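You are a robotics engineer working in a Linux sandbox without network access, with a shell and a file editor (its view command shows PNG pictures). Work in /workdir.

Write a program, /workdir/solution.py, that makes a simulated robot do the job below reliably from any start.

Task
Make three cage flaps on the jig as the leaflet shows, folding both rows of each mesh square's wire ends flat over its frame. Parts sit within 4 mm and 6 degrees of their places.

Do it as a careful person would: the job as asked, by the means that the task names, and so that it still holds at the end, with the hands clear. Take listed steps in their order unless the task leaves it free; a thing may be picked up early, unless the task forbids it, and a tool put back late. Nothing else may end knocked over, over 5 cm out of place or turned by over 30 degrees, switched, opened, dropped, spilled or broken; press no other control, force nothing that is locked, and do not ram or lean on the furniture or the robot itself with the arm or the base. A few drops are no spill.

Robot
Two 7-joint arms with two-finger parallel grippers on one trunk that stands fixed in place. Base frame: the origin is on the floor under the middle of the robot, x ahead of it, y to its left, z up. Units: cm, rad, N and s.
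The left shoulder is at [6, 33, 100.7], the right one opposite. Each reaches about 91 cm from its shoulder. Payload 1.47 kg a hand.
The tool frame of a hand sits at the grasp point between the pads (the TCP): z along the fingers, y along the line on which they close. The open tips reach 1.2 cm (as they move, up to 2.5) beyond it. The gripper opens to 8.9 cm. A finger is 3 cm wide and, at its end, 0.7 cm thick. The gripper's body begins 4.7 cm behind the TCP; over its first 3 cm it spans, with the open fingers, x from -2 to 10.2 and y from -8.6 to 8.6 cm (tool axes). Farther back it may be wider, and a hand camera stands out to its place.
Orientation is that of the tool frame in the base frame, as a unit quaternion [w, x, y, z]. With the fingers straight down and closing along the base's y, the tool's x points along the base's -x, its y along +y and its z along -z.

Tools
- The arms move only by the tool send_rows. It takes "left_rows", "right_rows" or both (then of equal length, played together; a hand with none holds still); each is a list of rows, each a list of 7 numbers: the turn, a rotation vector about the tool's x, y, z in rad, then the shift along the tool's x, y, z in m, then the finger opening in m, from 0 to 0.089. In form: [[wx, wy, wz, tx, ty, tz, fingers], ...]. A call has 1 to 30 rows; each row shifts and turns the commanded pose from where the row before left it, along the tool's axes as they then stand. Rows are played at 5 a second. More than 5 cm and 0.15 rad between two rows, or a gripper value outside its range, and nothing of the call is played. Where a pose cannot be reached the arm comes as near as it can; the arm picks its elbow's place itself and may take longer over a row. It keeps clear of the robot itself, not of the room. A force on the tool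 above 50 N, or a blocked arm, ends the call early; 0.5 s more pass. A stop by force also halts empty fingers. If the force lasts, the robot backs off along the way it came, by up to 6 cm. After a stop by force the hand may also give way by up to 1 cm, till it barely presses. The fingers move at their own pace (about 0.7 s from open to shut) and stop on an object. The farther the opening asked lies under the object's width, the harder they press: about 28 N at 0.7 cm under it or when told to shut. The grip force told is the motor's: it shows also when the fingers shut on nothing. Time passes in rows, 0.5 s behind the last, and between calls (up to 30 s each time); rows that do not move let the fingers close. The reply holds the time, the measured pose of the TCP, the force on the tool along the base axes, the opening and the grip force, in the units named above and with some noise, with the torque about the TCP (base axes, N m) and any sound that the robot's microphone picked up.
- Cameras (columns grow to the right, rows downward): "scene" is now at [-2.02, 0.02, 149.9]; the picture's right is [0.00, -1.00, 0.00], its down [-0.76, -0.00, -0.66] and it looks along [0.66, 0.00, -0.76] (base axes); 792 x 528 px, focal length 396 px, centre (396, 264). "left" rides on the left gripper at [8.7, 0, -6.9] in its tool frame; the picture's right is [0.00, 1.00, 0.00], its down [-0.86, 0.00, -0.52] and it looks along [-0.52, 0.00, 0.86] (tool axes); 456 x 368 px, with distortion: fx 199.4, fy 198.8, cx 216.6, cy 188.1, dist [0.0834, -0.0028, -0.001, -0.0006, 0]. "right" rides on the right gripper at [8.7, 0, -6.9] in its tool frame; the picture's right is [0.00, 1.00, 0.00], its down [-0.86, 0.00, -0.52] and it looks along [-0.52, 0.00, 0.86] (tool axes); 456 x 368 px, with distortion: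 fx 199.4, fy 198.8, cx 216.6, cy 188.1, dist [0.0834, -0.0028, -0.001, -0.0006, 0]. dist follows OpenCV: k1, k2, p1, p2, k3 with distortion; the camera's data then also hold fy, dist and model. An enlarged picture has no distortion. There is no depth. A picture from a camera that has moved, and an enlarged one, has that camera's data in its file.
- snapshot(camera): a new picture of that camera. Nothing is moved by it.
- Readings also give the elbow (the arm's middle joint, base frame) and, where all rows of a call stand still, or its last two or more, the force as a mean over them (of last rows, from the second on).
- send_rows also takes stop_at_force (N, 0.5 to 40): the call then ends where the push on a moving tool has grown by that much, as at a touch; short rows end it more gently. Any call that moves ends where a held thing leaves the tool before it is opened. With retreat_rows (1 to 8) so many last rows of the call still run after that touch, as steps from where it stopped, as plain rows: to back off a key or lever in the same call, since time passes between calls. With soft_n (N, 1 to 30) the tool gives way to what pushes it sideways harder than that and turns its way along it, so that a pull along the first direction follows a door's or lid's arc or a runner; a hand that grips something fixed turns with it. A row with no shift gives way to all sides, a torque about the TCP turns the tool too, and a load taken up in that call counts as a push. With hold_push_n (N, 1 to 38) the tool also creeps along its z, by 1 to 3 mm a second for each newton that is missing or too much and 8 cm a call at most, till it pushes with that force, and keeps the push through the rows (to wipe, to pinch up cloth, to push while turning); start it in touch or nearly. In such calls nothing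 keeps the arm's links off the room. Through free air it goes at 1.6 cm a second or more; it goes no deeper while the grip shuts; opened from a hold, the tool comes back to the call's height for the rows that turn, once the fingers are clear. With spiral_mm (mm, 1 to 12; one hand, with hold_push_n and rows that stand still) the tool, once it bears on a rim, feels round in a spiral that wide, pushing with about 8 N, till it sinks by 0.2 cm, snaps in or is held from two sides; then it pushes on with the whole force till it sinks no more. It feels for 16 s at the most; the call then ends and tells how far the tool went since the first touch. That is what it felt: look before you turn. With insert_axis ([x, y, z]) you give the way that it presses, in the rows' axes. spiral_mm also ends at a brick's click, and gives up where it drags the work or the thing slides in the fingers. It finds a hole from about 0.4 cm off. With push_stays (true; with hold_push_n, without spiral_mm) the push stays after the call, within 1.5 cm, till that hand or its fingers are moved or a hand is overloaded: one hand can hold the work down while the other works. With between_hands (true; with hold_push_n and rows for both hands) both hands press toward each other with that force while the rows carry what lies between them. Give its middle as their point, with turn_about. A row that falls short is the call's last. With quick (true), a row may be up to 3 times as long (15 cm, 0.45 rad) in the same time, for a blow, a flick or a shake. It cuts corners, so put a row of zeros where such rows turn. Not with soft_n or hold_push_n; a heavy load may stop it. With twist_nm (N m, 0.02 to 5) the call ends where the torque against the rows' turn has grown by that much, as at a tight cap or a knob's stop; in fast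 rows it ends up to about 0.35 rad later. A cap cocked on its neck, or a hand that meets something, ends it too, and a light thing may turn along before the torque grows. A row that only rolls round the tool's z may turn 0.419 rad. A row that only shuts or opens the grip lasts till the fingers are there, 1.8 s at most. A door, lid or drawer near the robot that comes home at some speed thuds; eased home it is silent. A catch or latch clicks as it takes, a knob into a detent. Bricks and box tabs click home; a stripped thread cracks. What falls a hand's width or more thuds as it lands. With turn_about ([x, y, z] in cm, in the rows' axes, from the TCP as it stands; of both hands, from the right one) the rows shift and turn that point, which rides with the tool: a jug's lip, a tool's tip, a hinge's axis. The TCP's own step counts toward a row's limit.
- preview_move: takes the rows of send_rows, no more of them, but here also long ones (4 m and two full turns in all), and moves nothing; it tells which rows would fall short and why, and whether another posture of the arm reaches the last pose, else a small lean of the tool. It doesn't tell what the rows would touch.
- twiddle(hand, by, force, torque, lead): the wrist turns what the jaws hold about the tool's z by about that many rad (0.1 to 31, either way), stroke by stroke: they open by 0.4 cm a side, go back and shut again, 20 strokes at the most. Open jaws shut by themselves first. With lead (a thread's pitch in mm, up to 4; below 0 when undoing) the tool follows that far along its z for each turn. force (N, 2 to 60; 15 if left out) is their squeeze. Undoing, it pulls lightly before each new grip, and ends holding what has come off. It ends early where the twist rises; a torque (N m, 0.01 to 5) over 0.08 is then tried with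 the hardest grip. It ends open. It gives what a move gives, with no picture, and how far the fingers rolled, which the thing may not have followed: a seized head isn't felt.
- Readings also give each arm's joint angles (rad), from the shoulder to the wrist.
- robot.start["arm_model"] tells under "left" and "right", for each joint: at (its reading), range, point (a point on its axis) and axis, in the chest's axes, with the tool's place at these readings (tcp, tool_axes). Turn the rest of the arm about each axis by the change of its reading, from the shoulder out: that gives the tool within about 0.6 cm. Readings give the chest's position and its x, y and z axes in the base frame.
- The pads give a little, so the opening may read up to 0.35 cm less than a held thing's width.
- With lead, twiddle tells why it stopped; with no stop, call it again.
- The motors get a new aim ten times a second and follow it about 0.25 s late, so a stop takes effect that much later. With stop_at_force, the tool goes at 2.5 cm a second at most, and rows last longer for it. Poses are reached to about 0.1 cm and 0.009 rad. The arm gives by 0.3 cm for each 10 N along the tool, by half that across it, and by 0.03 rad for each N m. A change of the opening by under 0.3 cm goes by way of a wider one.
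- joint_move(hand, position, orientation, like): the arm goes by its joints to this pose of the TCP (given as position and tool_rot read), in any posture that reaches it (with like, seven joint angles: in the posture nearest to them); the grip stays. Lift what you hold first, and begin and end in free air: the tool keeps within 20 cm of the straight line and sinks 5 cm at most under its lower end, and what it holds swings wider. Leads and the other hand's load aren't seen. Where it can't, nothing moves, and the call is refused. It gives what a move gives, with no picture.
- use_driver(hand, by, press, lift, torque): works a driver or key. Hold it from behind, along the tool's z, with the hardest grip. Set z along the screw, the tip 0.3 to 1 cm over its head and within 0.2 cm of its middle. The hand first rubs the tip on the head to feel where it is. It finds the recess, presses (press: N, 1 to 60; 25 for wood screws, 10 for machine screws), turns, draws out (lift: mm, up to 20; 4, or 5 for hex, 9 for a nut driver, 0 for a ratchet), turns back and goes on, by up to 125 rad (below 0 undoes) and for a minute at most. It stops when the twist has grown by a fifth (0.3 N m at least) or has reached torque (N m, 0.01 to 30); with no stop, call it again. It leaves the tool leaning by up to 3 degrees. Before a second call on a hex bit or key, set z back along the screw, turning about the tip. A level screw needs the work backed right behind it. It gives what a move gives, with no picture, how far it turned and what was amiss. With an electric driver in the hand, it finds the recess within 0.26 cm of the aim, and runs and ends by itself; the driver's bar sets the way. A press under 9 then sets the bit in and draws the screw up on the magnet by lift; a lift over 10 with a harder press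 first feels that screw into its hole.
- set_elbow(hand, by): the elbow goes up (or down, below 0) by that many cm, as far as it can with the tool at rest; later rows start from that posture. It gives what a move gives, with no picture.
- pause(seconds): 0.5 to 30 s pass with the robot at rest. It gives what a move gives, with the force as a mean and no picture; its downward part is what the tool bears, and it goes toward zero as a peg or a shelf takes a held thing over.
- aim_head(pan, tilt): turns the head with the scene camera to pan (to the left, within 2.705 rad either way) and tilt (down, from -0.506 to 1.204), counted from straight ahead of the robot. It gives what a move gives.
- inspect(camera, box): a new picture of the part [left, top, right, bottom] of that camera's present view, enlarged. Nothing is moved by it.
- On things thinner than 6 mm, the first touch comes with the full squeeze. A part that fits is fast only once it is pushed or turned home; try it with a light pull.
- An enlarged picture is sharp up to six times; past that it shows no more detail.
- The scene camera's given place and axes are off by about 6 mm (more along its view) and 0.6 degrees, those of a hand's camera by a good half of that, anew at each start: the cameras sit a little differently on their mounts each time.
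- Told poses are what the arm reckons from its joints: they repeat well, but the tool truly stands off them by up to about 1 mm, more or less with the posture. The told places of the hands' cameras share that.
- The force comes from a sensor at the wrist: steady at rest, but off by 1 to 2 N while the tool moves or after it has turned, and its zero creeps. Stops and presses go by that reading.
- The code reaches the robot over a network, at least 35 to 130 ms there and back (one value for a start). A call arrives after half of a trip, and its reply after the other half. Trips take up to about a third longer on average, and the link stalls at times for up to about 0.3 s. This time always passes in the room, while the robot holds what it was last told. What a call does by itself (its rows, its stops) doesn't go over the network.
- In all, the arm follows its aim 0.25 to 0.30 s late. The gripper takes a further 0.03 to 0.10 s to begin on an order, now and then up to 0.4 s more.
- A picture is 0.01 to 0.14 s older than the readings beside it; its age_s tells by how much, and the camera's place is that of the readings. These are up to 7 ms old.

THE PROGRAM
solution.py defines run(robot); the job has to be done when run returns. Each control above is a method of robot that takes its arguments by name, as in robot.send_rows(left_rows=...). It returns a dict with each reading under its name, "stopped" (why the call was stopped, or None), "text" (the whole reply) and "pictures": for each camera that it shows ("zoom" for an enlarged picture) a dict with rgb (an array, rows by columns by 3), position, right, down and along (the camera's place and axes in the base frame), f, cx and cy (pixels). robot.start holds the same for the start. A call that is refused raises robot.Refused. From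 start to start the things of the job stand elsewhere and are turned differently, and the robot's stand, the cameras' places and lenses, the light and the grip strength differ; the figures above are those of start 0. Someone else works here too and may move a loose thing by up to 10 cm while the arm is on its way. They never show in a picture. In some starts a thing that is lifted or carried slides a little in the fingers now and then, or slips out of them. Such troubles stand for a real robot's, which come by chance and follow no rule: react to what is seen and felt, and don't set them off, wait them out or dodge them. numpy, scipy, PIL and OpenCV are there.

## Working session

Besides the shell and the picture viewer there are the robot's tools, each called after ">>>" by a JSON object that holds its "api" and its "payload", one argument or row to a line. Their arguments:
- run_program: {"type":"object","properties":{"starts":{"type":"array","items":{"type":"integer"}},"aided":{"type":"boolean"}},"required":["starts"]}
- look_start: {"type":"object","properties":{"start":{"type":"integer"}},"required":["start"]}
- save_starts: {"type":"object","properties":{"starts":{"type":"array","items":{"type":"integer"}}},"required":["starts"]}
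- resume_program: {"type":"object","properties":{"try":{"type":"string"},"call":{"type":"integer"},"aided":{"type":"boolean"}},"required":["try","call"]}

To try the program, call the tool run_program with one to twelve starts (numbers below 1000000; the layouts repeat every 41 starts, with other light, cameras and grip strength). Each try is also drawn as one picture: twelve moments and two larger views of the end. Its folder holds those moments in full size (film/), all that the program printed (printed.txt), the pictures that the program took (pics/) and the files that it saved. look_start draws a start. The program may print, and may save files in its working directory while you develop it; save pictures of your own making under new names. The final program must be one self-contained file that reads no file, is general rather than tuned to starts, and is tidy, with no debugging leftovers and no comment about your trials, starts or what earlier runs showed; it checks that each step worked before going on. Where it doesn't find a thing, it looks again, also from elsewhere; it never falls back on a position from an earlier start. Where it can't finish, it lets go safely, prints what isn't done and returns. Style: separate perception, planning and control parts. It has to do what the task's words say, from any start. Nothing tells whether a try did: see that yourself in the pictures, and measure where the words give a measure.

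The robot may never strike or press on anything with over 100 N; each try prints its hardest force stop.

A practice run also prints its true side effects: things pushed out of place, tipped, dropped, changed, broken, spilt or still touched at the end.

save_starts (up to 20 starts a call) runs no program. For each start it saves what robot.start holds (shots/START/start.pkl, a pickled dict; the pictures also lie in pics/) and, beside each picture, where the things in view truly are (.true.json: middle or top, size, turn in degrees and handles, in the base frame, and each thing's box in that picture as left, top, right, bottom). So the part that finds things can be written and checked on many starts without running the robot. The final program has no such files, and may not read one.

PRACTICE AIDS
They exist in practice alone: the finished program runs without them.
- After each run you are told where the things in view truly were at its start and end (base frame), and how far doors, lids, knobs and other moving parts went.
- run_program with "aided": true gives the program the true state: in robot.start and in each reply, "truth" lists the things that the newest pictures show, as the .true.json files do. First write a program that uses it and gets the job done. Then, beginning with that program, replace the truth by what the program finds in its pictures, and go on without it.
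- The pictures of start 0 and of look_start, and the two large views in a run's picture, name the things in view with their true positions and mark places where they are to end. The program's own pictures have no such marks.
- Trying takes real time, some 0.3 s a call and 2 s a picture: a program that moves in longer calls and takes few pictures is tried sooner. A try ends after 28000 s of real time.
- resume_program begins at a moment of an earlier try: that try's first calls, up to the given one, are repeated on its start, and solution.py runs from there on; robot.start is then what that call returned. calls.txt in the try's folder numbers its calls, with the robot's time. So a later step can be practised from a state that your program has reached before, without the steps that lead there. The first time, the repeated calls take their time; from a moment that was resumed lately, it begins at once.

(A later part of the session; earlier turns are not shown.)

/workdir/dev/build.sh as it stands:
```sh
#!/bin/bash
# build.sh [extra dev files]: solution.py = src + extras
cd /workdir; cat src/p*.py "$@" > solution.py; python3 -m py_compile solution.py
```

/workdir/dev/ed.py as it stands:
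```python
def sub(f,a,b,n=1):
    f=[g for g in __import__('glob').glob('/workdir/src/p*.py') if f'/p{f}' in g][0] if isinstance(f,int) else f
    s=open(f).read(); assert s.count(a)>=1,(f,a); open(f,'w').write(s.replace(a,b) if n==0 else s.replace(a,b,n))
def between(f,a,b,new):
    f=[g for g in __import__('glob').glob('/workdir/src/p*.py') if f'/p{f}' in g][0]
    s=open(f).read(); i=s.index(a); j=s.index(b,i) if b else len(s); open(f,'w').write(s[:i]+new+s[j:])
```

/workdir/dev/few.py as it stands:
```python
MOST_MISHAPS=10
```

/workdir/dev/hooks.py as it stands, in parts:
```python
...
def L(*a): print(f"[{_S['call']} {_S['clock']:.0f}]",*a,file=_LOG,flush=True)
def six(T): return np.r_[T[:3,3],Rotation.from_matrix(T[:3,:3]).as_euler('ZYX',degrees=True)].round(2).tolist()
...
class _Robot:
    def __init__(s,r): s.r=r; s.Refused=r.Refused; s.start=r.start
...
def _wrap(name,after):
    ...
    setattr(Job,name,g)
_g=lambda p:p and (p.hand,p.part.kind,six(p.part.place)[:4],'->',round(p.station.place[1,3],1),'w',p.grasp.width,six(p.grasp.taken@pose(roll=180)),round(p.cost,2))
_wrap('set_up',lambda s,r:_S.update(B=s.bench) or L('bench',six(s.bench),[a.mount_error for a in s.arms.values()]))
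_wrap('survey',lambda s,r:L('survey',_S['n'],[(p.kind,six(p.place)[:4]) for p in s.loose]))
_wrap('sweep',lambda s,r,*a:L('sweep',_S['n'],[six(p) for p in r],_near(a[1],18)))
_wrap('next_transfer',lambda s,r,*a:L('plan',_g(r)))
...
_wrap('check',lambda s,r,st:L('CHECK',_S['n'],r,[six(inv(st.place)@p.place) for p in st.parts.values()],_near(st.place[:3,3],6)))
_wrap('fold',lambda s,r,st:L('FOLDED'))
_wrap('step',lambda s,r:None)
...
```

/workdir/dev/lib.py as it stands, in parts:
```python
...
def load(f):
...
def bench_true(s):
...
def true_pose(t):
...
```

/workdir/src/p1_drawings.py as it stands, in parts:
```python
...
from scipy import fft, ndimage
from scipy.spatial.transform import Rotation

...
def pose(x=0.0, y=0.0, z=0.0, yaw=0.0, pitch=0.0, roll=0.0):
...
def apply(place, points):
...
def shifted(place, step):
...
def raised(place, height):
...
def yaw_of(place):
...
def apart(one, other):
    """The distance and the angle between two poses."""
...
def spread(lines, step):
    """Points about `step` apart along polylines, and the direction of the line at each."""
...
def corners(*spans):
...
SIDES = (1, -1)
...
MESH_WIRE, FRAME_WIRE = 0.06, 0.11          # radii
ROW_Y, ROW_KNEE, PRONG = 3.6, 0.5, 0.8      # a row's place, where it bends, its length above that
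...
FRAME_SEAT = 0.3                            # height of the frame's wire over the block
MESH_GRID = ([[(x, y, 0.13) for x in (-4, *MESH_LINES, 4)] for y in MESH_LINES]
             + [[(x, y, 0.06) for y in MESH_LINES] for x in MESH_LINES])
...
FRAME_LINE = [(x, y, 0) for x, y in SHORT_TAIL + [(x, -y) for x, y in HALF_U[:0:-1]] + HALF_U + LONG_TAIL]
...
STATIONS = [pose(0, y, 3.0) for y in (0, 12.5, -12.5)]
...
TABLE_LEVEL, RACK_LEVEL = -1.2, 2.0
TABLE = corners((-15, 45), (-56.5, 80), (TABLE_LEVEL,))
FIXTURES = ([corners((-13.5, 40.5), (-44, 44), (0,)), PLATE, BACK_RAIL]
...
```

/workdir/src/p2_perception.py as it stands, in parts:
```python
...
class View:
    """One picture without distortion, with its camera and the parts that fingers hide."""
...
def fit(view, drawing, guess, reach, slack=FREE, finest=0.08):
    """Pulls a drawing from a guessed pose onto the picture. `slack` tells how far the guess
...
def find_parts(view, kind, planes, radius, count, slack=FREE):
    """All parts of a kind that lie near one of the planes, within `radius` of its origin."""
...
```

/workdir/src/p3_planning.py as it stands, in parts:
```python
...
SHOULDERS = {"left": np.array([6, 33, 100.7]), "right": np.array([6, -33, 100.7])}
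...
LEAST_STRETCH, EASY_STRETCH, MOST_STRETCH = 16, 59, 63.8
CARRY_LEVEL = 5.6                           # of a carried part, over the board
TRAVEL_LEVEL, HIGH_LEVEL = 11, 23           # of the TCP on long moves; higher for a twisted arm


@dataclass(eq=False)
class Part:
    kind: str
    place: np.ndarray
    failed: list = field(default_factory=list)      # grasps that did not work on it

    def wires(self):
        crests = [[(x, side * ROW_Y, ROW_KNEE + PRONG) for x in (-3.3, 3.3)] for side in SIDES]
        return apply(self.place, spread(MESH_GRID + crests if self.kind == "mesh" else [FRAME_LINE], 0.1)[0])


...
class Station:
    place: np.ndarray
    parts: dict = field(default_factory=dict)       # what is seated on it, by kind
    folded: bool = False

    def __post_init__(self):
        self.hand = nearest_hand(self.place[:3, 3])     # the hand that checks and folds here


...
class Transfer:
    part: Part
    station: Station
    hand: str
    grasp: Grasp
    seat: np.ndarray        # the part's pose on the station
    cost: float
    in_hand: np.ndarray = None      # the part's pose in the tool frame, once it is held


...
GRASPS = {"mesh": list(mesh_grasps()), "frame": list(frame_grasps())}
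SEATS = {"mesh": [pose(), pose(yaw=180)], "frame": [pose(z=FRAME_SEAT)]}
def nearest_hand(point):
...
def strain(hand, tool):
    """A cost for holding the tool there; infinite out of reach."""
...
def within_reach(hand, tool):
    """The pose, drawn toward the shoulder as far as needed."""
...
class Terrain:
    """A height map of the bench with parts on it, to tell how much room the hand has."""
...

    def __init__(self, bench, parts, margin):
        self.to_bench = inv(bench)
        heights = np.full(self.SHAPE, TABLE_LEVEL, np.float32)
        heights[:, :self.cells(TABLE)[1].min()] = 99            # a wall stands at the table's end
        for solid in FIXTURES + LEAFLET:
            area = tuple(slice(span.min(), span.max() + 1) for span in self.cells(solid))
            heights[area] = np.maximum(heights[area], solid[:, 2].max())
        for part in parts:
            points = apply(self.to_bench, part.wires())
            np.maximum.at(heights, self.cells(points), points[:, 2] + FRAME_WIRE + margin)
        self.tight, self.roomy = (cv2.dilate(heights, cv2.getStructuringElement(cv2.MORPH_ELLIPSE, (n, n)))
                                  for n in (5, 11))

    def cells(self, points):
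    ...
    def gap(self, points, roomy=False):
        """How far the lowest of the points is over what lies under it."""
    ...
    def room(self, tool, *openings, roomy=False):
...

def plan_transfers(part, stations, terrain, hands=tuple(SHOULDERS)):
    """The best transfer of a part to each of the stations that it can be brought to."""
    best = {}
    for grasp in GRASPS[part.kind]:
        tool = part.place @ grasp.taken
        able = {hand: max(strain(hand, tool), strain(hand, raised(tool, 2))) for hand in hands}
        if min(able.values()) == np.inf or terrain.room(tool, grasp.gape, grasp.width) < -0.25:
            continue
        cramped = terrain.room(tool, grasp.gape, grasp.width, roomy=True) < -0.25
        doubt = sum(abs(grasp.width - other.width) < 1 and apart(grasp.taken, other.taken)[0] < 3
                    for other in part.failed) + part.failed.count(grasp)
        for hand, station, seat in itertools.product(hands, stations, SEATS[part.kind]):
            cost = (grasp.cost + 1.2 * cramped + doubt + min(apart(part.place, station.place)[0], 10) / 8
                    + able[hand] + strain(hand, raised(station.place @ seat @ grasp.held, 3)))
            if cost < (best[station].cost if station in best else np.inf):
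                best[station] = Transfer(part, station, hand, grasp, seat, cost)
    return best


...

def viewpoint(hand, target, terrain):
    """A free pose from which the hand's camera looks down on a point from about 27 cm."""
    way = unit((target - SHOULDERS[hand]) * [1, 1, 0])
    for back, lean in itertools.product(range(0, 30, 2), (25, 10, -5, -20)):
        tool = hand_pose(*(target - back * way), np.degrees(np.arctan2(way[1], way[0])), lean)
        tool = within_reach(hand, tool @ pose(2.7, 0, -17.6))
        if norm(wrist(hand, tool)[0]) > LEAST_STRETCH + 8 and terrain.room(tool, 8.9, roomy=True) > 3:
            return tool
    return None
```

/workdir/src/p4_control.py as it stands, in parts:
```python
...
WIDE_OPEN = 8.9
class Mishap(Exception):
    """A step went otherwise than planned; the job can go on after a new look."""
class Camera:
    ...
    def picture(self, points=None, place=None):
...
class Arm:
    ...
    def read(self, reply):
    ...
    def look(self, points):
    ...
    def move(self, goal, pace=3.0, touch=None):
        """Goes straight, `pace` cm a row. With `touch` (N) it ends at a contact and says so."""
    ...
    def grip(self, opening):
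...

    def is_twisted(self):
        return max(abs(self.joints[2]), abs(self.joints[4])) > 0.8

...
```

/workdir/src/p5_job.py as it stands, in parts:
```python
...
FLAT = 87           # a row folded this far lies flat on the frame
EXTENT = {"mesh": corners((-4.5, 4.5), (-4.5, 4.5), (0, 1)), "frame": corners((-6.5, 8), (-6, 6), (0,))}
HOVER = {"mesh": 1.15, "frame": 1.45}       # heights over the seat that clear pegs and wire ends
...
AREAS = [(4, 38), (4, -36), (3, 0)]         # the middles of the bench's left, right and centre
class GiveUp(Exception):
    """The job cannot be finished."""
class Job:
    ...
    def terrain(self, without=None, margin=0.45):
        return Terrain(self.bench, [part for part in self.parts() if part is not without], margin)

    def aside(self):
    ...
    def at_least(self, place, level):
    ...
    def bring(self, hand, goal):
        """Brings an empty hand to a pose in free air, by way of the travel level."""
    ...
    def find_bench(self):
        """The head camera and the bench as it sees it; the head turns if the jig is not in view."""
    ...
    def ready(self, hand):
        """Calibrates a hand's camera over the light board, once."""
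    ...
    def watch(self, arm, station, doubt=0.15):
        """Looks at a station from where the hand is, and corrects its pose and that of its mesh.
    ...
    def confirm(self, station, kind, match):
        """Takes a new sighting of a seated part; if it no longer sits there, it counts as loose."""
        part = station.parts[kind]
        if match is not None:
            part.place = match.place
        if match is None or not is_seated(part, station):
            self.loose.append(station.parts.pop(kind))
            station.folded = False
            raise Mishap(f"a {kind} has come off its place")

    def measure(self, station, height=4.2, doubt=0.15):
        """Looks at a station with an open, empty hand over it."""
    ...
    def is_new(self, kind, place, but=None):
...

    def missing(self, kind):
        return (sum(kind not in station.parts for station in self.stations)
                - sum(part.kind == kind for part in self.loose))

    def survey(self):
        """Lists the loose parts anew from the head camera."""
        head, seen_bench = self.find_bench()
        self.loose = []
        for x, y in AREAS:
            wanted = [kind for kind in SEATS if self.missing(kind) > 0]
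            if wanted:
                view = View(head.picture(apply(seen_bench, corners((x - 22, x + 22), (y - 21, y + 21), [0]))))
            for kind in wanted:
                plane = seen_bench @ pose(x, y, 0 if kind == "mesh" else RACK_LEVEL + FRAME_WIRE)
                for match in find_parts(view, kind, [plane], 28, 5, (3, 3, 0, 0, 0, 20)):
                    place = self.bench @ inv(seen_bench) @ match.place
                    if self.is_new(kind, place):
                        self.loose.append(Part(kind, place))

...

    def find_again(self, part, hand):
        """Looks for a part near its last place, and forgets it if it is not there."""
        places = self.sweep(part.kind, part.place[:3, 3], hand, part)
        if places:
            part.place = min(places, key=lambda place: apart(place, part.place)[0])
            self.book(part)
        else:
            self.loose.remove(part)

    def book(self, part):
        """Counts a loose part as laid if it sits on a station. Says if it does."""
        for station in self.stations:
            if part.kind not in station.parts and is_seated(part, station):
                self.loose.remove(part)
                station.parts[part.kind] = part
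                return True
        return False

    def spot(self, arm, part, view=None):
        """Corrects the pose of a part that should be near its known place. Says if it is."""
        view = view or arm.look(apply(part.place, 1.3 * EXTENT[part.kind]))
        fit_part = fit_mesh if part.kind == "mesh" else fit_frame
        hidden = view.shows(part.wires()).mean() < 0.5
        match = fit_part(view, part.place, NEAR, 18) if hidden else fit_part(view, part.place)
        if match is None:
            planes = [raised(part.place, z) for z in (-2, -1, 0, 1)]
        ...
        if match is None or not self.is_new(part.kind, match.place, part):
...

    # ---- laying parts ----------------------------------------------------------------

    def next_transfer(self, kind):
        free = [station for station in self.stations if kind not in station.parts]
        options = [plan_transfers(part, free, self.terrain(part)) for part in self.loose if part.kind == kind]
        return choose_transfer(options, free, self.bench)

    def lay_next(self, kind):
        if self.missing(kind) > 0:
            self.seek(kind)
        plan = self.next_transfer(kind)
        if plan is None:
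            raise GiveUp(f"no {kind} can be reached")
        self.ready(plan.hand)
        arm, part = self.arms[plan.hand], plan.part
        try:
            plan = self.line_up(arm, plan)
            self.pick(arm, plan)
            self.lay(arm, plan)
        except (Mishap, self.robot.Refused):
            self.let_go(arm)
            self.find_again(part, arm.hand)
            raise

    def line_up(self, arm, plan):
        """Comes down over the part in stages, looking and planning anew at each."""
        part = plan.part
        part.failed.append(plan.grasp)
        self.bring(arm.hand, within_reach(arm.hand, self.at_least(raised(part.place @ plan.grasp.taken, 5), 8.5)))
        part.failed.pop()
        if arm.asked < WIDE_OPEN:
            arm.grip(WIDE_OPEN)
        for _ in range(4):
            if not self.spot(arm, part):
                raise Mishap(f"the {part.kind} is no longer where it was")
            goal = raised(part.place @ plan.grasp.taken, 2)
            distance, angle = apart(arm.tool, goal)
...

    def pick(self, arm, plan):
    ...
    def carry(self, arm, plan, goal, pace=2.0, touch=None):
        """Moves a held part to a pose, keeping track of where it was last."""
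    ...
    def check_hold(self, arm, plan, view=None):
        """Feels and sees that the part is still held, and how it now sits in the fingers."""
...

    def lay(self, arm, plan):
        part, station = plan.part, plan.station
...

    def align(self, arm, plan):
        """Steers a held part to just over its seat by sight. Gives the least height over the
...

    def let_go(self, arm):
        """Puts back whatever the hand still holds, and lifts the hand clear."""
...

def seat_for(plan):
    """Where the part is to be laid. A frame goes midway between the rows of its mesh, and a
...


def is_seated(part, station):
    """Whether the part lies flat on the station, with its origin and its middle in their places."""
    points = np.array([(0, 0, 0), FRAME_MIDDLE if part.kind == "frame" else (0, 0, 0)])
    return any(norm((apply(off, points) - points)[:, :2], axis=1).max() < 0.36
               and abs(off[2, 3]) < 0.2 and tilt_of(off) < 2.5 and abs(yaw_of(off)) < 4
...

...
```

View /tmp/m.png

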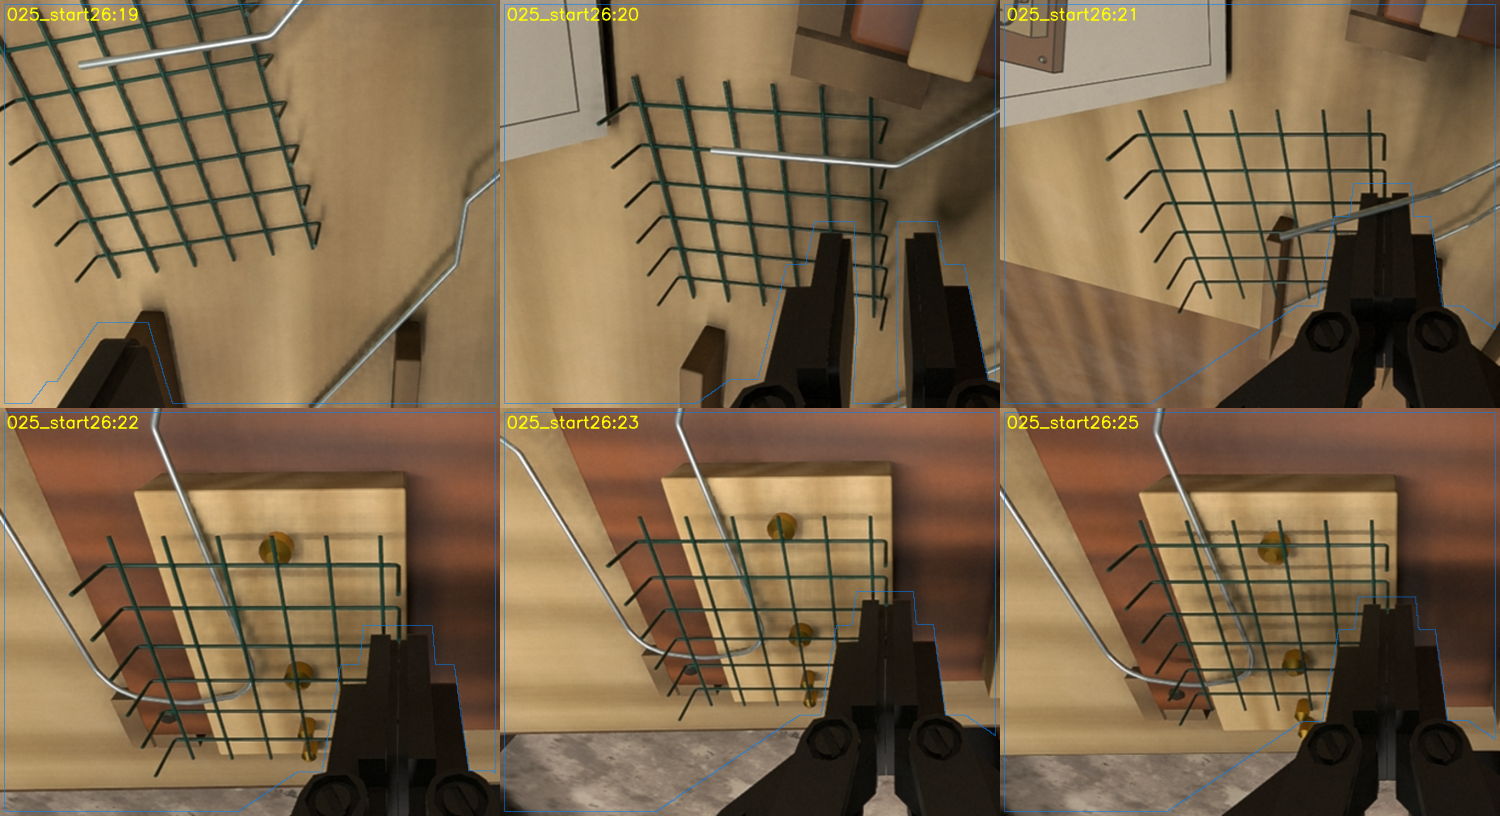

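```bash
cd /workdir; cp -r src /tmp/src_025; python3 - <<'E'
exec(open('/workdir/dev/ed.py').read())
sub(1,'from scipy.spatial.transform import Rotation','from scipy.spatial import cKDTree\nfrom scipy.spatial.transform import Rotation')
sub(1,'''TABLE = corners(''','''RACK_SLOTS = [pose(7, y, RACK_LEVEL + FRAME_WIRE - FRAME_SEAT) for y in (37, -26, -37.7)]
TABLE = corners(''')
sub(3,'''CARRY_LEVEL = 5.6                           # of a carried part, over the board
''','''SLIDE_LEVEL, CARRY_LEVEL = 0.2, 5.6         # of a held part, over the board
''')
sub(3,'''        crests = [[(x, side * ROW_Y, ROW_KNEE + PRONG) for x in (-3.3, 3.3)] for side in SIDES]
        return apply(self.place, spread(MESH_GRID + crests if self.kind == "mesh" else [FRAME_LINE], 0.1)[0])
''','''        rows = [[(x, side * ROW_Y, ROW_KNEE + z) for x in (-3.3, 3.3)] for side in SIDES for z in (0, PRONG)]
        return apply(self.place, spread(MESH_GRID + rows if self.kind == "mesh" else [FRAME_LINE], 0.1)[0])
''')
sub(3,'''    folded: bool = False

''','''    folded: bool = False
    is_rack: bool = False                           # a mere place to put a frame away

''')
sub(3,'''    seat: np.ndarray        # the part's pose on the station
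''','''    way_out: np.ndarray     # the level step that frees the part before it is lifted
    seat: np.ndarray        # the part's pose on the station
''')
sub(3,'''    def __init__(self, bench, parts, margin):
        self.to_bench = inv(bench)
''','''    def __init__(self, bench, wires, margin):
        self.bench, self.to_bench, self.wires = bench, inv(bench), wires
''')
sub(3,'''        for part in parts:
            points = apply(self.to_bench, part.wires())
            np.maximum.at(heights, self.cells(points), points[:, 2] + FRAME_WIRE + margin)
''','''        points = apply(self.to_bench, wires)
        np.maximum.at(heights, self.cells(points), points[:, 2] + FRAME_WIRE + margin)
''')
between(3,'def plan_transfers(','def viewpoint(','''def ways_out(part, terrain):
    """Level steps, shortest first, that take a part out from under the wires that hang over it."""
    points = part.wires()[::2] + [0, 0, SLIDE_LEVEL]
    overhead = terrain.wires[:, 2] > points[:, 2].max() + FRAME_WIRE
    roof = cKDTree(terrain.wires[overhead, :2])

    def is_free(step):
        return np.isinf(roof.query((points + step)[:, :2], distance_upper_bound=0.9)[0]).all()

    if is_free(0):
        return [np.zeros(3)]
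    floor, steps = Terrain(terrain.bench, terrain.wires[~overhead], 0.45), []
    for yaw in range(0, 360, 15):
        for step in apply(pose(yaw=yaw), corners(np.arange(0.5, 12, 0.4), [0], [0])):
            if floor.gap(points + step) < -0.3:
                break
            if is_free(step):
                steps.append(step)
                break
    return sorted(steps, key=norm)


def can_slide(part, grasp, step, terrain):
    """Whether the grasp keeps the part level, and the fingers have room all along the step."""
    return not step.any() or (np.allclose(grasp.taken, grasp.held) and all(
        terrain.room(shifted(part.place @ grasp.taken, point), grasp.width) > -0.25
        for point in spread([[0 * step, 1.1 * step]], 0.3)[0]))


def plan_transfers(part, stations, terrain, hands=tuple(SHOULDERS)):
    """The best transfer of a part to each of the stations that it can be brought to."""
    best, steps = {}, ways_out(part, terrain)
    for grasp in GRASPS[part.kind]:
        tool = part.place @ grasp.taken
        if terrain.room(tool, grasp.gape, grasp.width) < -0.25:
            continue
        step, effort = next(((step, norm(step) / 4) for step in steps if can_slide(part, grasp, step, terrain)),
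                            (np.zeros(3), TRAPPED))
        cramped = terrain.room(tool, grasp.gape, grasp.width, roomy=True) < -0.25
        doubt = sum(abs(grasp.width - other.width) < 1 and apart(grasp.taken, other.taken)[0] < 3
                    for other in part.failed) + part.failed.count(grasp)
        taking = {hand: grasp.cost + effort + 1.2 * cramped + doubt
                  + max(strain(hand, shifted(tool, move)) for move in (0, step, [0, 0, 2])) for hand in hands}
        for hand, station, seat in itertools.product(hands, stations, SEATS[part.kind]):
            cost = (taking[hand] + min(apart(part.place, station.place)[0], 10) / 8
                    + strain(hand, raised(station.place @ seat @ grasp.held, 3)))
            if cost < (best[station].cost if station in best else np.inf):
                best[station] = Transfer(part, station, hand, grasp, step, seat, cost)
    return best


def choose_transfer(options, stations):
    """Pairs parts with stations at the least total cost and gives the transfer to make first:
    a part that lies on a station, else the one for the middle station; a trapped part waits."""
    slots = list(stations) + [None] * len(options)
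    pairings = [[plans[station] for plans, station in zip(options, order) if station in plans]
                for order in itertools.permutations(slots, len(options))]
    chosen = min(pairings, key=lambda pairing: sum(transfer.cost - 100 for transfer in pairing))
    return min(chosen, default=None,
               key=lambda t: (not lies_on(t.part, stations), t.cost > TRAPPED, stations.index(t.station)))


def lies_on(part, stations):
    return any((abs(apply(inv(station.place), part.wires())[:, :2]) < 5).all(1).any() for station in stations)


''')
sub(3,'''TRAVEL_LEVEL, HIGH_LEVEL = 11, 23           # of the TCP on long moves; higher for a twisted arm
''','''TRAVEL_LEVEL, HIGH_LEVEL = 11, 23           # of the TCP on long moves; higher for a twisted arm
TRAPPED = 20                                # the cost of lifting a part with another one over it
''')
sub(5,'''        return Terrain(self.bench, [part for part in self.parts() if part is not without], margin)
''','''        wires = [part.wires() for part in self.parts() if part is not without]
        return Terrain(self.bench, np.concatenate([np.empty((0, 3)), *wires]), margin)
''')
between(5,'    def next_transfer(','    def line_up(','''    def next_transfer(self, kind):
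        """The next part to lay; but first, a frame that lies where a mesh belongs goes back on a rack."""
        free = [station for station in self.stations if kind not in station.parts]
        strays = [part for part in self.loose if part.kind != kind == "mesh" and lies_on(part, free)]
        racks = [Station(self.bench @ slot, is_rack=True) for slot in RACK_SLOTS]
        racks = [rack for rack in racks if not any(lies_on(part, [rack]) for part in self.loose
                                                   if part.kind == "frame" and part not in strays)]
        for parts, places in ((strays, racks), ([part for part in self.loose if part.kind == kind], free)):
            plan = choose_transfer([plan_transfers(part, places, self.terrain(part)) for part in parts], places)
            if plan is not None:
                return plan
        raise GiveUp(f"no {kind} can be reached")

    def lay_next(self, kind):
        if any(self.missing(other) > 0 for other in SEATS):
            self.seek()
        plan = self.next_transfer(kind)
        self.ready(plan.hand)
        arm, part = self.arms[plan.hand], plan.part
        try:
            plan = self.line_up(arm, plan)
            self.pick(arm, plan)
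            self.lift(arm, plan)
            self.lay(arm, plan)
        except (Mishap, self.robot.Refused):
            self.let_go(arm)
            part.setbacks += 1
            if part.setbacks % 2 == 0:      # something else may have moved, too
                self.loose = [part]
            self.find_again(part, arm.hand)
            raise

''')
sub(3,'''    failed: list = field(default_factory=list)      # grasps that did not work on it
''','''    failed: list = field(default_factory=list)      # grasps that did not work on it
    setbacks: int = 0
''')
between(5,'    def lay(self, arm, plan):','    def align(','''    def lift(self, arm, plan):
        """Slides the held part clear of what hangs over it, and raises it for carrying."""
        part = plan.part
        low = raised(part.place, SLIDE_LEVEL)
        clear = shifted(low, plan.way_out)
        for goal in ([low, clear] if plan.way_out.any() else []) + [raised(clear, 1.3)]:
            if self.carry(arm, plan, goal, 0.5, touch=6):
                raise Mishap(f"the {part.kind} is caught on something")
        level = self.bench[2, 3] + CARRY_LEVEL
        self.carry(arm, plan, raised(part.place, max(0.5, level - part.wires()[:, 2].min())))
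        self.check_hold(arm, plan)

    def lay(self, arm, plan):
        part, station = plan.part, plan.station
        beyond = (inv(station.place) @ part.place)[0, 3]
        if part.kind == "frame" and beyond > 2:             # draws the long tail clear of the leaflet
            self.carry(arm, plan, shifted(part.place, -beyond * station.place[:3, 0]))
        self.carry(arm, plan, self.at_least(station.place @ plan.seat, CARRY_LEVEL))
        if station.is_rack:
            self.carry(arm, plan, raised(station.place @ plan.seat, 0.1), 0.3, touch=2.5)
            arm.release(plan.grasp.width)
            self.find_again(part, arm.hand)
            return
        lowest = self.align(arm, plan)
        if lowest < HOVER[part.kind] - 0.15:
            self.carry(arm, plan, raised(seat_for(plan), lowest), 0.15, touch=2.5)
        arm.release(plan.grasp.width)
        view = self.measure(station) if plan.grasp.is_pinch else self.watch(arm, station)
        if not (self.spot(arm, part, view) and self.book(part)):
            raise Mishap(f"the {part.kind} did not drop into its place")

''')
sub(4,'''    def is_twisted(self):
''','''    def release(self, width):
        """Opens just enough to let a part go, rises clear of it and opens wide."""
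        self.trail = []
        self.grip(width + 0.7)
        self.move(within_reach(self.hand, raised(self.aim, 2.2)), 1.0)
        self.grip(WIDE_OPEN)

    def is_twisted(self):
''')
between(5,'    def survey(self):','    def find_again(','''    def note(self, kind, place):
        """Adds a sighted part to the known ones, unless it is one of them."""
        if self.is_new(kind, place):
            self.loose.append(Part(kind, place))

    def survey(self):
        """Finds the parts on the board and on the racks with the head camera."""
        head, seen_bench = self.find_bench()
        for x, y in AREAS:
            wanted = self.wanted()
            if wanted:
                view = View(head.picture(apply(seen_bench, corners((x - 22, x + 22), (y - 21, y + 21), [0]))))
            for kind in wanted:
                plane = seen_bench @ pose(x, y, 0 if kind == "mesh" else RACK_LEVEL + FRAME_WIRE)
                for match in find_parts(view, kind, [plane], 28, 5, (3, 3, 0, 0, 0, 20)):
                    self.note(kind, self.bench @ inv(seen_bench) @ match.place)

    def sweep(self, kinds, target, hand):
        """Searches around a point with a hand camera for parts that may lie at any height or slant."""
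        self.ready(hand)
        centre = pose(*target[:2], self.bench[2, 3] + 1.5, yaw_of(self.bench))
        place = viewpoint(hand, centre[:3, 3], self.terrain())
        if place is None:
            return []
        arm = self.bring(hand, place)
        arm.grip(WIDE_OPEN)
        view = arm.look(apply(centre, corners((-15, 15), (-15, 15), [0])))
        slants = [pose()] + [pose(yaw=a) @ pose(pitch=22) @ pose(yaw=-a) for a in range(0, 360, 60)]
        planes = [raised(centre, z) @ slant for z in (-2, 0, 2) for slant in slants]
        return [(kind, match.place) for kind in kinds for match in find_parts(view, kind, planes, 15, 6)
                if match.found >= 70]

    def seek(self):
        """Looks everywhere for the parts whose places are not known."""
        self.survey()
        for x, y in itertools.product((-3, 13), (27, -27, 9, -9, 45, -42)):
            if self.wanted():
                target = apply(self.bench, [x, y, 0])
                for kind, place in self.sweep(self.wanted(), target, nearest_hand(target)):
                    self.note(kind, place)

''')
sub(5,'''        places = self.sweep(part.kind, part.place[:3, 3], hand, part)
''','''        places = [place for _, place in self.sweep([part.kind], part.place[:3, 3], hand)
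                  if self.is_new(part.kind, place, part)]
''')
sub(5,'''    def missing(self, kind):
        return (sum(kind not in station.parts for station in self.stations)
                - sum(part.kind == kind for part in self.loose))
''','''    def wanted(self):
        """The kinds of which fewer parts are known than the job needs."""
        return [kind for kind in SEATS if sum(part.kind == kind for part in self.parts()) < len(STATIONS)]
''')
sub(5,'''        if any(self.missing(other) > 0 for other in SEATS):
''','''        if self.wanted():
''')
sub(5,'''        """Counts a loose part as laid if it sits on a station. Says if it does."""
        for station in self.stations:
            if part.kind not in station.parts and is_seated(part, station):
''','''        """Counts a loose part as laid if it sits on a station, at first only if it sits well. Says if it does."""
        for station in self.stations:
            if part.kind not in station.parts and is_seated(part, station, WELL_LAID if part.setbacks < 3 else LAID):
''')
sub(5,'not is_seated(part, station):','not is_seated(part, station, LAID):')
sub(5,'def is_seated(part, station):','def is_seated(part, station, limit):')
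sub(5,'.max() < 0.36','.max() < limit')
sub(5,'''EXTENT = {''','''WELL_LAID, LAID = 0.22, 0.36                # how far a part may be off its place
EXTENT = {''')
sub('/workdir/dev/hooks.py',"[six(p) for p in r],_near","[(k,six(p)) for k,p in r],_near")
sub('/workdir/dev/hooks.py',"round(p.cost,2))","round(float(p.cost),2),p.way_out[:2].round(1).tolist())")
E
cat > dev/plans.py <<'E'
exec(open('/workdir/dev/lib.py').read())
import json
def job_for(s):
    job=Job.__new__(Job); job.bench=bench_true(s); job.stations=[Station(job.bench@d) for d in STATIONS]; job.loose=[]; job.mishaps=0
    seen=[]
    for f in glob.glob(f'/workdir/shots/{s}/pics/*.true.json'):
        for t in json.load(open(f))['things']:
            k='mesh' if 'mesh' in t['name'] else 'frame' if 'frame' in t['name'] else None
            if k: job.note(k,true_pose(t))
    return job
if __name__=='__main__':
  for s in range(28):
    job=job_for(s); o=[len(job.loose)]; t=time.time()
    for kind in SEATS:
        while any(p.kind==kind for p in job.loose):
            p=job.next_transfer(kind)
            if p.way_out.any() or p.cost>6: o.append((kind,six(inv(job.bench)@p.part.place)[[0,1,3]].tolist(),p.grasp.width,round(float(p.cost),1),p.way_out[:2].round(1).tolist()))
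            p.part.place=p.station.place@p.seat; assert job.book(p.part)
    if len(o)>1 or o[0]<6: print(s,*o,'%.1fs'%(time.time()-t))
E
python3 dev/plans.py
```

```text
3 6 ('mesh', [15.12, 27.08, -9.0], 0.1, 4.7, [-0.2, -0.9]) ('mesh', [-1.47, -32.52, 74.0], 0.1, 3.5, [-1.3, 0.0]) 2.4s
7 6 ('mesh', [-2.77, -40.01, -87.0], 0.1, 3.3, [-0.1, 0.5]) 2.5s
8 6 ('mesh', [12.93, 26.18, -86.0], 7.35, 3.9, [-0.4, -0.3]) 2.9s
9 6 ('mesh', [7.33, 27.78, 128.0], 7.35, 3.0, [-0.5, -0.1]) ('mesh', [-1.77, -35.02, 155.0], 7.35, 1.7, [-1.2, 1.2]) 3.0s
12 6 ('mesh', [-2.47, -30.42, -34.0], 7.35, 2.5, [-0.5, -0.8]) 2.7s
13 6 ('mesh', [-2.67, 36.28, -91.0], 0.1, 3.5, [-0.9, 0.2]) ('mesh', [-3.47, -33.42, 103.0], 7.35, 1.8, [-0.5, -0.1]) 2.6s
15 6 ('mesh', [15.62, 27.98, 98.0], 0.1, 24.7, [0.0, 0.0]) 2.7s
16 6 ('mesh', [-2.17, 37.78, -99.0], 0.1, 4.4, [-1.1, 0.6]) ('mesh', [13.33, 29.18, 85.0], 0.1, 24.3, [0.0, 0.0]) 2.5s
19 6 ('mesh', [-1.57, 40.28, -13.0], 7.35, 2.1, [-1.2, 1.2]) ('mesh', [-1.87, -38.22, -104.0], 0.1, 3.8, [-2.0, 0.5]) 2.5s
20 6 ('mesh', [13.23, 26.98, -28.0], 0.1, 3.9, [-0.9, -0.2]) 2.7s
22 6 ('mesh', [12.33, 26.58, 98.0], 7.35, 3.9, [-0.9, -0.9]) 2.9s
23 6 ('mesh', [-2.77, -26.22, 100.0], 0.1, 3.5, [-0.9, 0.2]) 2.4s
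25 6 ('mesh', [-2.07, -31.82, -176.0], 7.35, 1.6, [-1.1, 0.6]) 2.8s
26 6 ('mesh', [-0.67, 38.78, 80.0], 0.1, 3.7, [-2.4, 0.6]) ('mesh', [13.83, 28.58, -87.0], 0.1, 4.6, [-0.0, -2.5]) 2.9s
27 6 ('mesh', [-3.57, 38.58, -45.0], 7.35, 1.8, [-0.9, 0.9]) 3.1s
```

```bash
cd /workdir; python3 - <<'E'
exec(open('/workdir/dev/ed.py').read())
between(3,'def ways_out(','def can_slide(','''def ways_out(part, terrain):
    """Level steps that take a part out from under the wires over it, with their costs, best first."""
    points = part.wires()[::2] + [0, 0, SLIDE_LEVEL]
    overhead = terrain.wires[:, 2] > points[:, 2].max() + FRAME_WIRE
    roof = cKDTree(terrain.wires[overhead, :2])

    def rated(step):
        gap = roof.query((points + step)[:, :2], distance_upper_bound=1)[0].min()
        return norm(step) / 4 + TRAPPED * max(0, 1 - gap) ** 2, tuple(step)

    ways = [rated(np.zeros(3))]
    if ways[0][0] > 0:
        floor = Terrain(terrain.bench, terrain.wires[~overhead], 0.45)
        for yaw in range(0, 360, 15):
            steps = itertools.takewhile(lambda step: floor.gap(points + step) > -0.3,
                                        apply(pose(yaw=yaw), corners(np.arange(0.5, 12, 0.25), [0], [0])))
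            ways.append(min(map(rated, steps), default=ways[0]))
    return [(cost, np.array(step)) for cost, step in sorted(set(ways))]


''')
sub(3,'''    best, steps = {}, ways_out(part, terrain)''','''    best, ways = {}, ways_out(part, terrain)''')
sub(3,'''        step, effort = next(((step, norm(step) / 4) for step in steps if can_slide(part, grasp, step, terrain)),
                            (np.zeros(3), TRAPPED))
''','''        effort, step = next(way for way in ways if can_slide(part, grasp, way[1], terrain))
''')
sub(3,'t.cost > TRAPPED,','t.cost > TRAPPED / 2,')
sub(5,'''    # ---- laying parts ---''','''    def spot_frames(self, view, but):
        """Corrects the poses of the loose frames of which a view shows a piece, and forgets any that has gone."""
        for part in self.loose:
            if part.kind == "frame" and part is not but:
                match = fit(view, frame_drawing, part.place, 0.8, (0.3, 0.3, 0.05, 0.3, 0.3, 0.7))
                if match.share > 0.6:
                    part.place = match.place
                elif match.seen > 15 and match.share < 0.25:
                    self.loose.remove(part)
                    raise Mishap("a frame is no longer where it was")

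    # ---- laying parts ---''')
sub(5,'''            if not self.spot(arm, part):
                raise Mishap(f"the {part.kind} is no longer where it was")
''','''            view = arm.look(surroundings(part))
            if not self.spot(arm, part, view):
                raise Mishap(f"the {part.kind} is no longer where it was")
            self.spot_frames(view, part)
''')
sub(5,'''view or arm.look(apply(part.place, 1.3 * EXTENT[part.kind]))''','''view or arm.look(surroundings(part))''')
sub(5,'''def seat_for(plan):''','''def surroundings(part):
    return apply(part.place, 1.3 * EXTENT[part.kind])


def seat_for(plan):''')
sub('/workdir/dev/hooks.py',"_wrap('fold',","_wrap('spot_frames',lambda s,r,v,b:[L('  nb',six(p.place)[:4],m.found,m.seen) for p in s.loose if p.kind=='frame' and p is not b for m in [fit(v,frame_drawing,p.place,.1,(0,)*6)] if m.seen])\n_wrap('fold',")
E
python3 dev/plans.py;  bash dev/build.sh dev/hooks.py dev/few.py
```

```text
3 6 ('mesh', [15.12, 27.08, -9.0], 0.1, 4.7, [-0.3, -1.0]) ('mesh', [-1.47, -32.52, 74.0], 0.1, 3.4, [-1.0, -0.3]) 2.8s
7 6 ('mesh', [-2.77, -40.01, -87.0], 0.1, 3.3, [-0.4, 0.2]) 3.0s
8 6 ('mesh', [12.93, 26.18, -86.0], 7.35, 4.0, [-0.7, -0.2]) 3.2s
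9 6 ('mesh', [7.33, 27.78, 128.0], 7.35, 3.0, [-0.4, -0.4]) ('mesh', [-1.77, -35.02, 155.0], 7.35, 1.7, [-1.7, 0.5]) 3.6s
12 6 ('mesh', [-2.47, -30.42, -34.0], 7.35, 2.5, [-0.7, -0.7]) 3.0s
13 6 ('mesh', [-2.67, 36.28, -91.0], 0.1, 3.5, [-0.7, -0.2]) ('mesh', [-3.47, -33.42, 103.0], 7.35, 1.8, [-0.5, -0.1]) 3.2s
15 6 ('mesh', [15.62, 27.98, 98.0], 0.1, 5.3, [-0.5, -1.7]) 3.4s
16 6 ('mesh', [-2.17, 37.78, -99.0], 0.1, 4.3, [-1.2, 0.3]) ('mesh', [13.33, 29.18, 85.0], 0.1, 5.6, [0.8, -3.1]) 3.1s
19 6 ('mesh', [-1.57, 40.28, -13.0], 7.35, 2.1, [-1.8, 0.0]) ('mesh', [-1.87, -38.22, -104.0], 0.1, 3.7, [-2.0, 0.0]) 3.1s
20 6 ('mesh', [13.23, 26.98, -28.0], 0.1, 3.9, [-1.0, -0.3]) 3.0s
22 6 ('mesh', [12.33, 26.58, 98.0], 7.35, 3.9, [0.4, -0.6]) 3.5s
23 6 ('mesh', [-2.77, -26.22, 100.0], 0.1, 3.5, [-0.7, -0.2]) 3.0s
25 6 ('mesh', [-2.07, -31.82, -176.0], 7.35, 1.6, [-1.2, 0.3]) 3.4s
26 6 ('mesh', [-0.67, 38.78, 80.0], 0.1, 3.7, [-2.4, 0.6]) ('mesh', [13.83, 28.58, -87.0], 0.1, 4.7, [-0.0, -2.5]) 3.1s
27 6 ('mesh', [-3.57, 38.58, -45.0], 7.35, 1.7, [-1.0, 0.3]) 3.3s
```

>>> {"api": "run_program", "payload": {
  "starts": [26,67,56,57,60,50]
}}

```text
start 26: the program ran to its end; ended at 358 s after 300 calls; force stops 0; side effects: none; picture: runs/026_start26/film.png
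truly, at the start (base frame, cm): pronged mesh square middle [64.3, 43.8, 75.4], turned -10.0 degrees; bent flap frame middle [79.1, 42.3, 77.3], turned -90.0 degrees; pronged mesh square middle [78.8, 33.6, 75.4], turned -177.0 degrees; bent flap frame middle [79.1, -20.7, 77.3], turned -90.0 degrees; pronged mesh square middle [55.0, -31.3, 75.4], turned -14.0 degrees; bent flap frame middle [79.1, -32.4, 77.3], turned -90.0 degrees; flap jig middle [68.5, 5.8, 77.1], turned -90.0 degrees
truly, at the end (base frame, cm): pronged mesh square middle [64.9, 5.1, 78.4], turned -90.0 degrees; bent flap frame middle [72.0, 17.9, 78.5], turned -90.0 degrees; pronged mesh square middle [64.9, 17.6, 78.4], turned -90.0 degrees; bent flap frame middle [72.0, 5.5, 78.5], turned -89.0 degrees; pronged mesh square middle [64.9, -7.6, 78.4], turned -91.0 degrees; bent flap frame middle [72.0, -7.4, 78.5], turned -90.0 degrees
truly, parts that move: row of wire ends turns from -30 (shut) to 105 (open) degrees: -0 at the start, -0 to -0 on the way, 0 at the end; row of wire ends turns from -30 (shut) to 105 (open) degrees: 0 at the start, 0 to 0 on the way, -0 at the end; row of wire ends turns from -30 (shut) to 105 (open) degrees: -0 at the start, -0 to 0.1 on the way, 0.1 at the end; row of wire ends turns from -30 (shut) to 105 (open) degrees: -0 at the start, -0 to -0 on the way, -0 at the end; row of wire ends turns from -30 (shut) to 105 (open) degrees: 0 at the start, 0 to 0 on the way, -0 at the end; row of wire ends turns from -30 (shut) to 105 (open) degrees: -0 at the start, -0 to 0.1 on the way, 0.1 at the end; row of wire ends turns from -30 (shut) to 105 (open) degrees: 0 at the start, 0 to 0 on the way, 0 at the end; row of wire ends turns from -30 (shut) to 105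 (open) degrees: 0.1 at the start, 0.1 to 0.1 on the way, 0.1 at the end
The middle flap: done
The left flap: done
The right flap: done

start 67: the program ran to its end; ended at 357 s after 298 calls; force stops 0; side effects: none; picture: runs/026_start67/film.png
truly, at the start (base frame, cm): pronged mesh square middle [64.3, 43.8, 75.4], turned -10.0 degrees; bent flap frame middle [79.1, 42.3, 77.3], turned -90.0 degrees; pronged mesh square middle [78.8, 33.6, 75.4], turned -177.0 degrees; bent flap frame middle [79.1, -20.7, 77.3], turned -90.0 degrees; pronged mesh square middle [55.0, -31.3, 75.4], turned -14.0 degrees; bent flap frame middle [79.1, -32.4, 77.3], turned -90.0 degrees; flap jig middle [68.5, 5.8, 77.1], turned -90.0 degrees
truly, at the end (base frame, cm): pronged mesh square middle [64.9, 5.1, 78.4], turned -90.0 degrees; bent flap frame middle [72.0, 18.0, 78.5], turned -90.0 degrees; pronged mesh square middle [64.9, 17.6, 78.4], turned -90.0 degrees; bent flap frame middle [72.0, 5.4, 78.5], turned -89.0 degrees; pronged mesh square middle [65.0, -7.6, 78.4], turned -90.0 degrees; bent flap frame middle [72.1, -7.2, 78.5], turned -89.0 degrees
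truly, parts that move: row of wire ends turns from -30 (shut) to 105 (open) degrees: -0 at the start, -0 to -0 on the way, 0 at the end; row of wire ends turns from -30 (shut) to 105 (open) degrees: 0 at the start, 0 to 0 on the way, -0 at the end; row of wire ends turns from -30 (shut) to 105 (open) degrees: -0 at the start, -0 to -0 on the way, -0 at the end; row of wire ends turns from -30 (shut) to 105 (open) degrees: 0 at the start, 0 to 0 on the way, 0 at the end; row of wire ends turns from -30 (shut) to 105 (open) degrees: -0 at the start, -0 to -0 on the way, 0 at the end; row of wire ends turns from -30 (shut) to 105 (open) degrees: 0 at the start, 0 to 0 on the way, 0 at the end; row of wire ends turns from -30 (shut) to 105 (open) degrees: 0 at the start, 0 to 0 on the way, 0 at the end; row of wire ends turns from -30 (shut) to 105 (open) degrees: -0 at the start, -0 to -0 on the way, -0 at the end
The middle flap: done
The left flap: done
The right flap: done

start 56: the program ran to its end; ended at 367 s after 293 calls; force stops 0; side effects: none; picture: runs/026_start56/film.png
truly, at the start (base frame, cm): pronged mesh square middle [80.6, 28.0, 75.4], turned 8.0 degrees; bent flap frame middle [79.1, 37.3, 77.3], turned -90.0 degrees; pronged mesh square middle [61.4, 38.0, 75.4], turned 88.0 degrees; bent flap frame middle [79.1, -25.7, 77.3], turned -90.0 degrees; pronged mesh square middle [54.3, -26.6, 75.4], turned 19.0 degrees; bent flap frame middle [79.1, -37.4, 77.3], turned -90.0 degrees
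truly, at the end (base frame, cm): pronged mesh square middle [65.0, 0.1, 78.4], turned 90.0 degrees; bent flap frame middle [72.0, 12.9, 78.5], turned -89.0 degrees; pronged mesh square middle [64.9, 12.6, 78.4], turned 90.0 degrees; bent flap frame middle [72.1, 0.5, 78.5], turned -89.0 degrees; pronged mesh square middle [65.0, -12.6, 78.4], turned 90.0 degrees; bent flap frame middle [72.1, -12.4, 78.5], turned -90.0 degrees
truly, parts that move: row of wire ends turns from -30 (shut) to 105 (open) degrees: -0 at the start, -0 to -0 on the way, -0 at the end; row of wire ends turns from -30 (shut) to 105 (open) degrees: 0 at the start, 0 to 0 on the way, 0 at the end; row of wire ends turns from -30 (shut) to 105 (open) degrees: 0 at the start, 0 to 0 on the way, 0 at the end; row of wire ends turns from -30 (shut) to 105 (open) degrees: -0 at the start, -0 to -0 on the way, -0 at the end; row of wire ends turns from -30 (shut) to 105 (open) degrees: 0 at the start, 0 to 0 on the way, 0 at the end; row of wire ends turns from -30 (shut) to 105 (open) degrees: 0 at the start, 0 to 0 on the way, 0 at the end; row of wire ends turns from -30 (shut) to 105 (open) degrees: -0 at the start, -0 to -0 on the way, -0 at the end; row of wire ends turns from -30 (shut) to 105 (open) degrees: 0 at the start, 0 to 0 on the way, 0 at the end
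The middle flap: done
The left flap: done
The right flap: done

start 57: the program ran to its end; ended at 405 s after 324 calls; force stops 0; side effects: none; picture: runs/026_start57/film.png
truly, at the start (base frame, cm): pronged mesh square middle [62.8, 27.8, 75.4], turned 171.0 degrees; bent flap frame middle [79.1, 27.3, 77.3], turned -90.0 degrees; pronged mesh square middle [78.3, 19.2, 75.4], turned -5.0 degrees; bent flap frame middle [79.1, -35.7, 77.3], turned -90.0 degrees; pronged mesh square middle [55.8, -46.2, 75.4], turned 78.0 degrees; bent flap frame middle [79.1, -47.4, 77.3], turned -90.0 degrees; flap jig middle [68.5, -9.2, 77.1], turned -90.0 degrees
truly, at the end (base frame, cm): pronged mesh square middle [64.9, -10.1, 78.4], turned 90.0 degrees; bent flap frame middle [71.9, 2.9, 78.5], turned -90.0 degrees; pronged mesh square middle [64.9, 2.6, 78.4], turned -90.0 degrees; bent flap frame middle [72.0, -9.9, 78.5], turned -90.0 degrees; pronged mesh square middle [64.9, -22.6, 78.4], turned 90.0 degrees; bent flap frame middle [72.1, -22.3, 78.5], turned -90.0 degrees
truly, parts that move: row of wire ends turns from -30 (shut) to 105 (open) degrees: -0 at the start, -0 to -0 on the way, -0 at the end; row of wire ends turns from -30 (shut) to 105 (open) degrees: 0 at the start, 0 to 0 on the way, 0 at the end; row of wire ends turns from -30 (shut) to 105 (open) degrees: -0 at the start, -0 to -0 on the way, -0 at the end; row of wire ends turns from -30 (shut) to 105 (open) degrees: -0 at the start, -0 to -0 on the way, -0 at the end; row of wire ends turns from -30 (shut) to 105 (open) degrees: 0 at the start, 0 to 0 on the way, 0 at the end; row of wire ends turns from -30 (shut) to 105 (open) degrees: -0 at the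 start, -0 to -0 on the way, -0 at the end; row of wire ends turns from -30 (shut) to 105 (open) degrees: -0 at the start, -0 to -0 on the way, -0 at the end; row of wire ends turns from -30 (shut) to 105 (open) degrees: -0 at the start, -0 to -0 on the way, -0 at the end
Trying again: the mesh is not in the hand
Trying again: a row of wire ends does not show
The middle flap: done
The left flap: done
The right flap: done

start 60: the program ran to its end; ended at 375 s after 298 calls; force stops 0; side effects: none; picture: runs/026_start60/film.png
truly, at the start (base frame, cm): pronged mesh square middle [63.4, 40.3, 75.4], turned -103.0 degrees; bent flap frame middle [79.1, 37.3, 77.3], turned -90.0 degrees; pronged mesh square middle [70.0, 27.0, 75.4], turned -90.0 degrees; bent flap frame middle [79.1, -25.7, 77.3], turned -90.0 degrees; pronged mesh square middle [63.1, -38.2, 75.4], turned 166.0 degrees; bent flap frame middle [79.1, -37.4, 77.3], turned -90.0 degrees; flap jig middle [68.5, 0.7, 77.1], turned -90.0 degrees
truly, at the end (base frame, cm): pronged mesh square middle [65.0, 0.1, 78.4], turned -90.0 degrees; bent flap frame middle [72.0, 12.9, 78.5], turned -90.0 degrees; pronged mesh square middle [64.9, 12.5, 78.4], turned -90.0 degrees; bent flap frame middle [72.1, 0.5, 78.5], turned -89.0 degrees; pronged mesh square middle [65.0, -12.6, 78.4], turned 90.0 degrees; bent flap frame middle [72.1, -12.3, 78.5], turned -89.0 degrees
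truly, parts that move: row of wire ends turns from -30 (shut) to 105 (open) degrees: -0 at the start, -0 to -0 on the way, 0 at the end; row of wire ends turns from -30 (shut) to 105 (open) degrees: 0 at the start, 0 to 0 on the way, 0 at the end; row of wire ends turns from -30 (shut) to 105 (open) degrees: -0 at the start, -0 to -0 on the way, -0 at the end; row of wire ends turns from -30 (shut) to 105 (open) degrees: -0 at the start, -0 to -0 on the way, 0 at the end; row of wire ends turns from -30 (shut) to 105 (open) degrees: 0 at the start, 0 to 0 on the way, 0 at the end; row of wire ends turns from -30 (shut) to 105 (open) degrees: -0 at the start, -0 to -0 on the way, -0 at the end; row of wire ends turns from -30 (shut) to 105 (open) degrees: 0 at the start, 0 to 0 on the way, 0 at the end; row of wire ends turns from -30 (shut) to 105 (open) degrees: -0 at the start, -0 to -0 on the way, -0 at the end
The middle flap: done
The left flap: done
The right flap: done

start 50: the program ran to its end; ended at 366 s after 287 calls; force stops 0; side effects: none; picture: runs/026_start50/film.png
truly, at the start (base frame, cm): pronged mesh square middle [55.7, 26.7, 75.4], turned 156.0 degrees; bent flap frame middle [79.1, 27.3, 77.3], turned -90.0 degrees; pronged mesh square middle [72.3, 17.8, 75.4], turned 38.0 degrees; bent flap frame middle [79.1, -35.7, 77.3], turned -90.0 degrees; pronged mesh square middle [63.2, -45.0, 75.4], turned 65.0 degrees; bent flap frame middle [79.1, -47.4, 77.3], turned -90.0 degrees; row of wire ends middle [59.0, 25.2, 76.1], turned to -0.0 degrees (shut -30.0, open 105.0); flap jig middle [68.5, -9.3, 77.1], turned -90.0 degrees
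truly, at the end (base frame, cm): pronged mesh square middle [64.9, 2.6, 78.4], turned 90.0 degrees; bent flap frame middle [72.0, 2.9, 78.5], turned -89.0 degrees; pronged mesh square middle [65.0, -10.1, 78.4], turned 90.0 degrees; bent flap frame middle [72.0, -22.2, 78.5], turned -89.0 degrees; pronged mesh square middle [65.0, -22.6, 78.4], turned 90.0 degrees; bent flap frame middle [72.1, -9.9, 78.5], turned -90.0 degrees
truly, parts that move: row of wire ends turns from -30 (shut) to 105 (open) degrees: -0 at the start, -0 to -0 on the way, -0 at the end; row of wire ends turns from -30 (shut) to 105 (open) degrees: -0 at the start, -0 to -0 on the way, -0 at the end; row of wire ends turns from -30 (shut) to 105 (open) degrees: 0 at the start, 0 to 0 on the way, 0 at the end; row of wire ends turns from -30 (shut) to 105 (open) degrees: 0 at the start, 0 to 0 on the way, 0 at the end; row of wire ends turns from -30 (shut) to 105 (open) degrees: -0 at the start, -0 to -0 on the way, -0 at the end; row of wire ends turns from -30 (shut) to 105 (open) degrees: 0 at the start, 0 to 0 on the way, 0 at the end; row of wire ends turns from -30 (shut) to 105 (open) degrees: 0 at the start, 0 to 0 on the way, 0 at the end; row of wire ends turns from -30 (shut) to 105 (open) degrees: 0 at the start, 0 to 0 on the way, 0 at the end
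The middle flap: done
The left flap: done
The right flap: done
```

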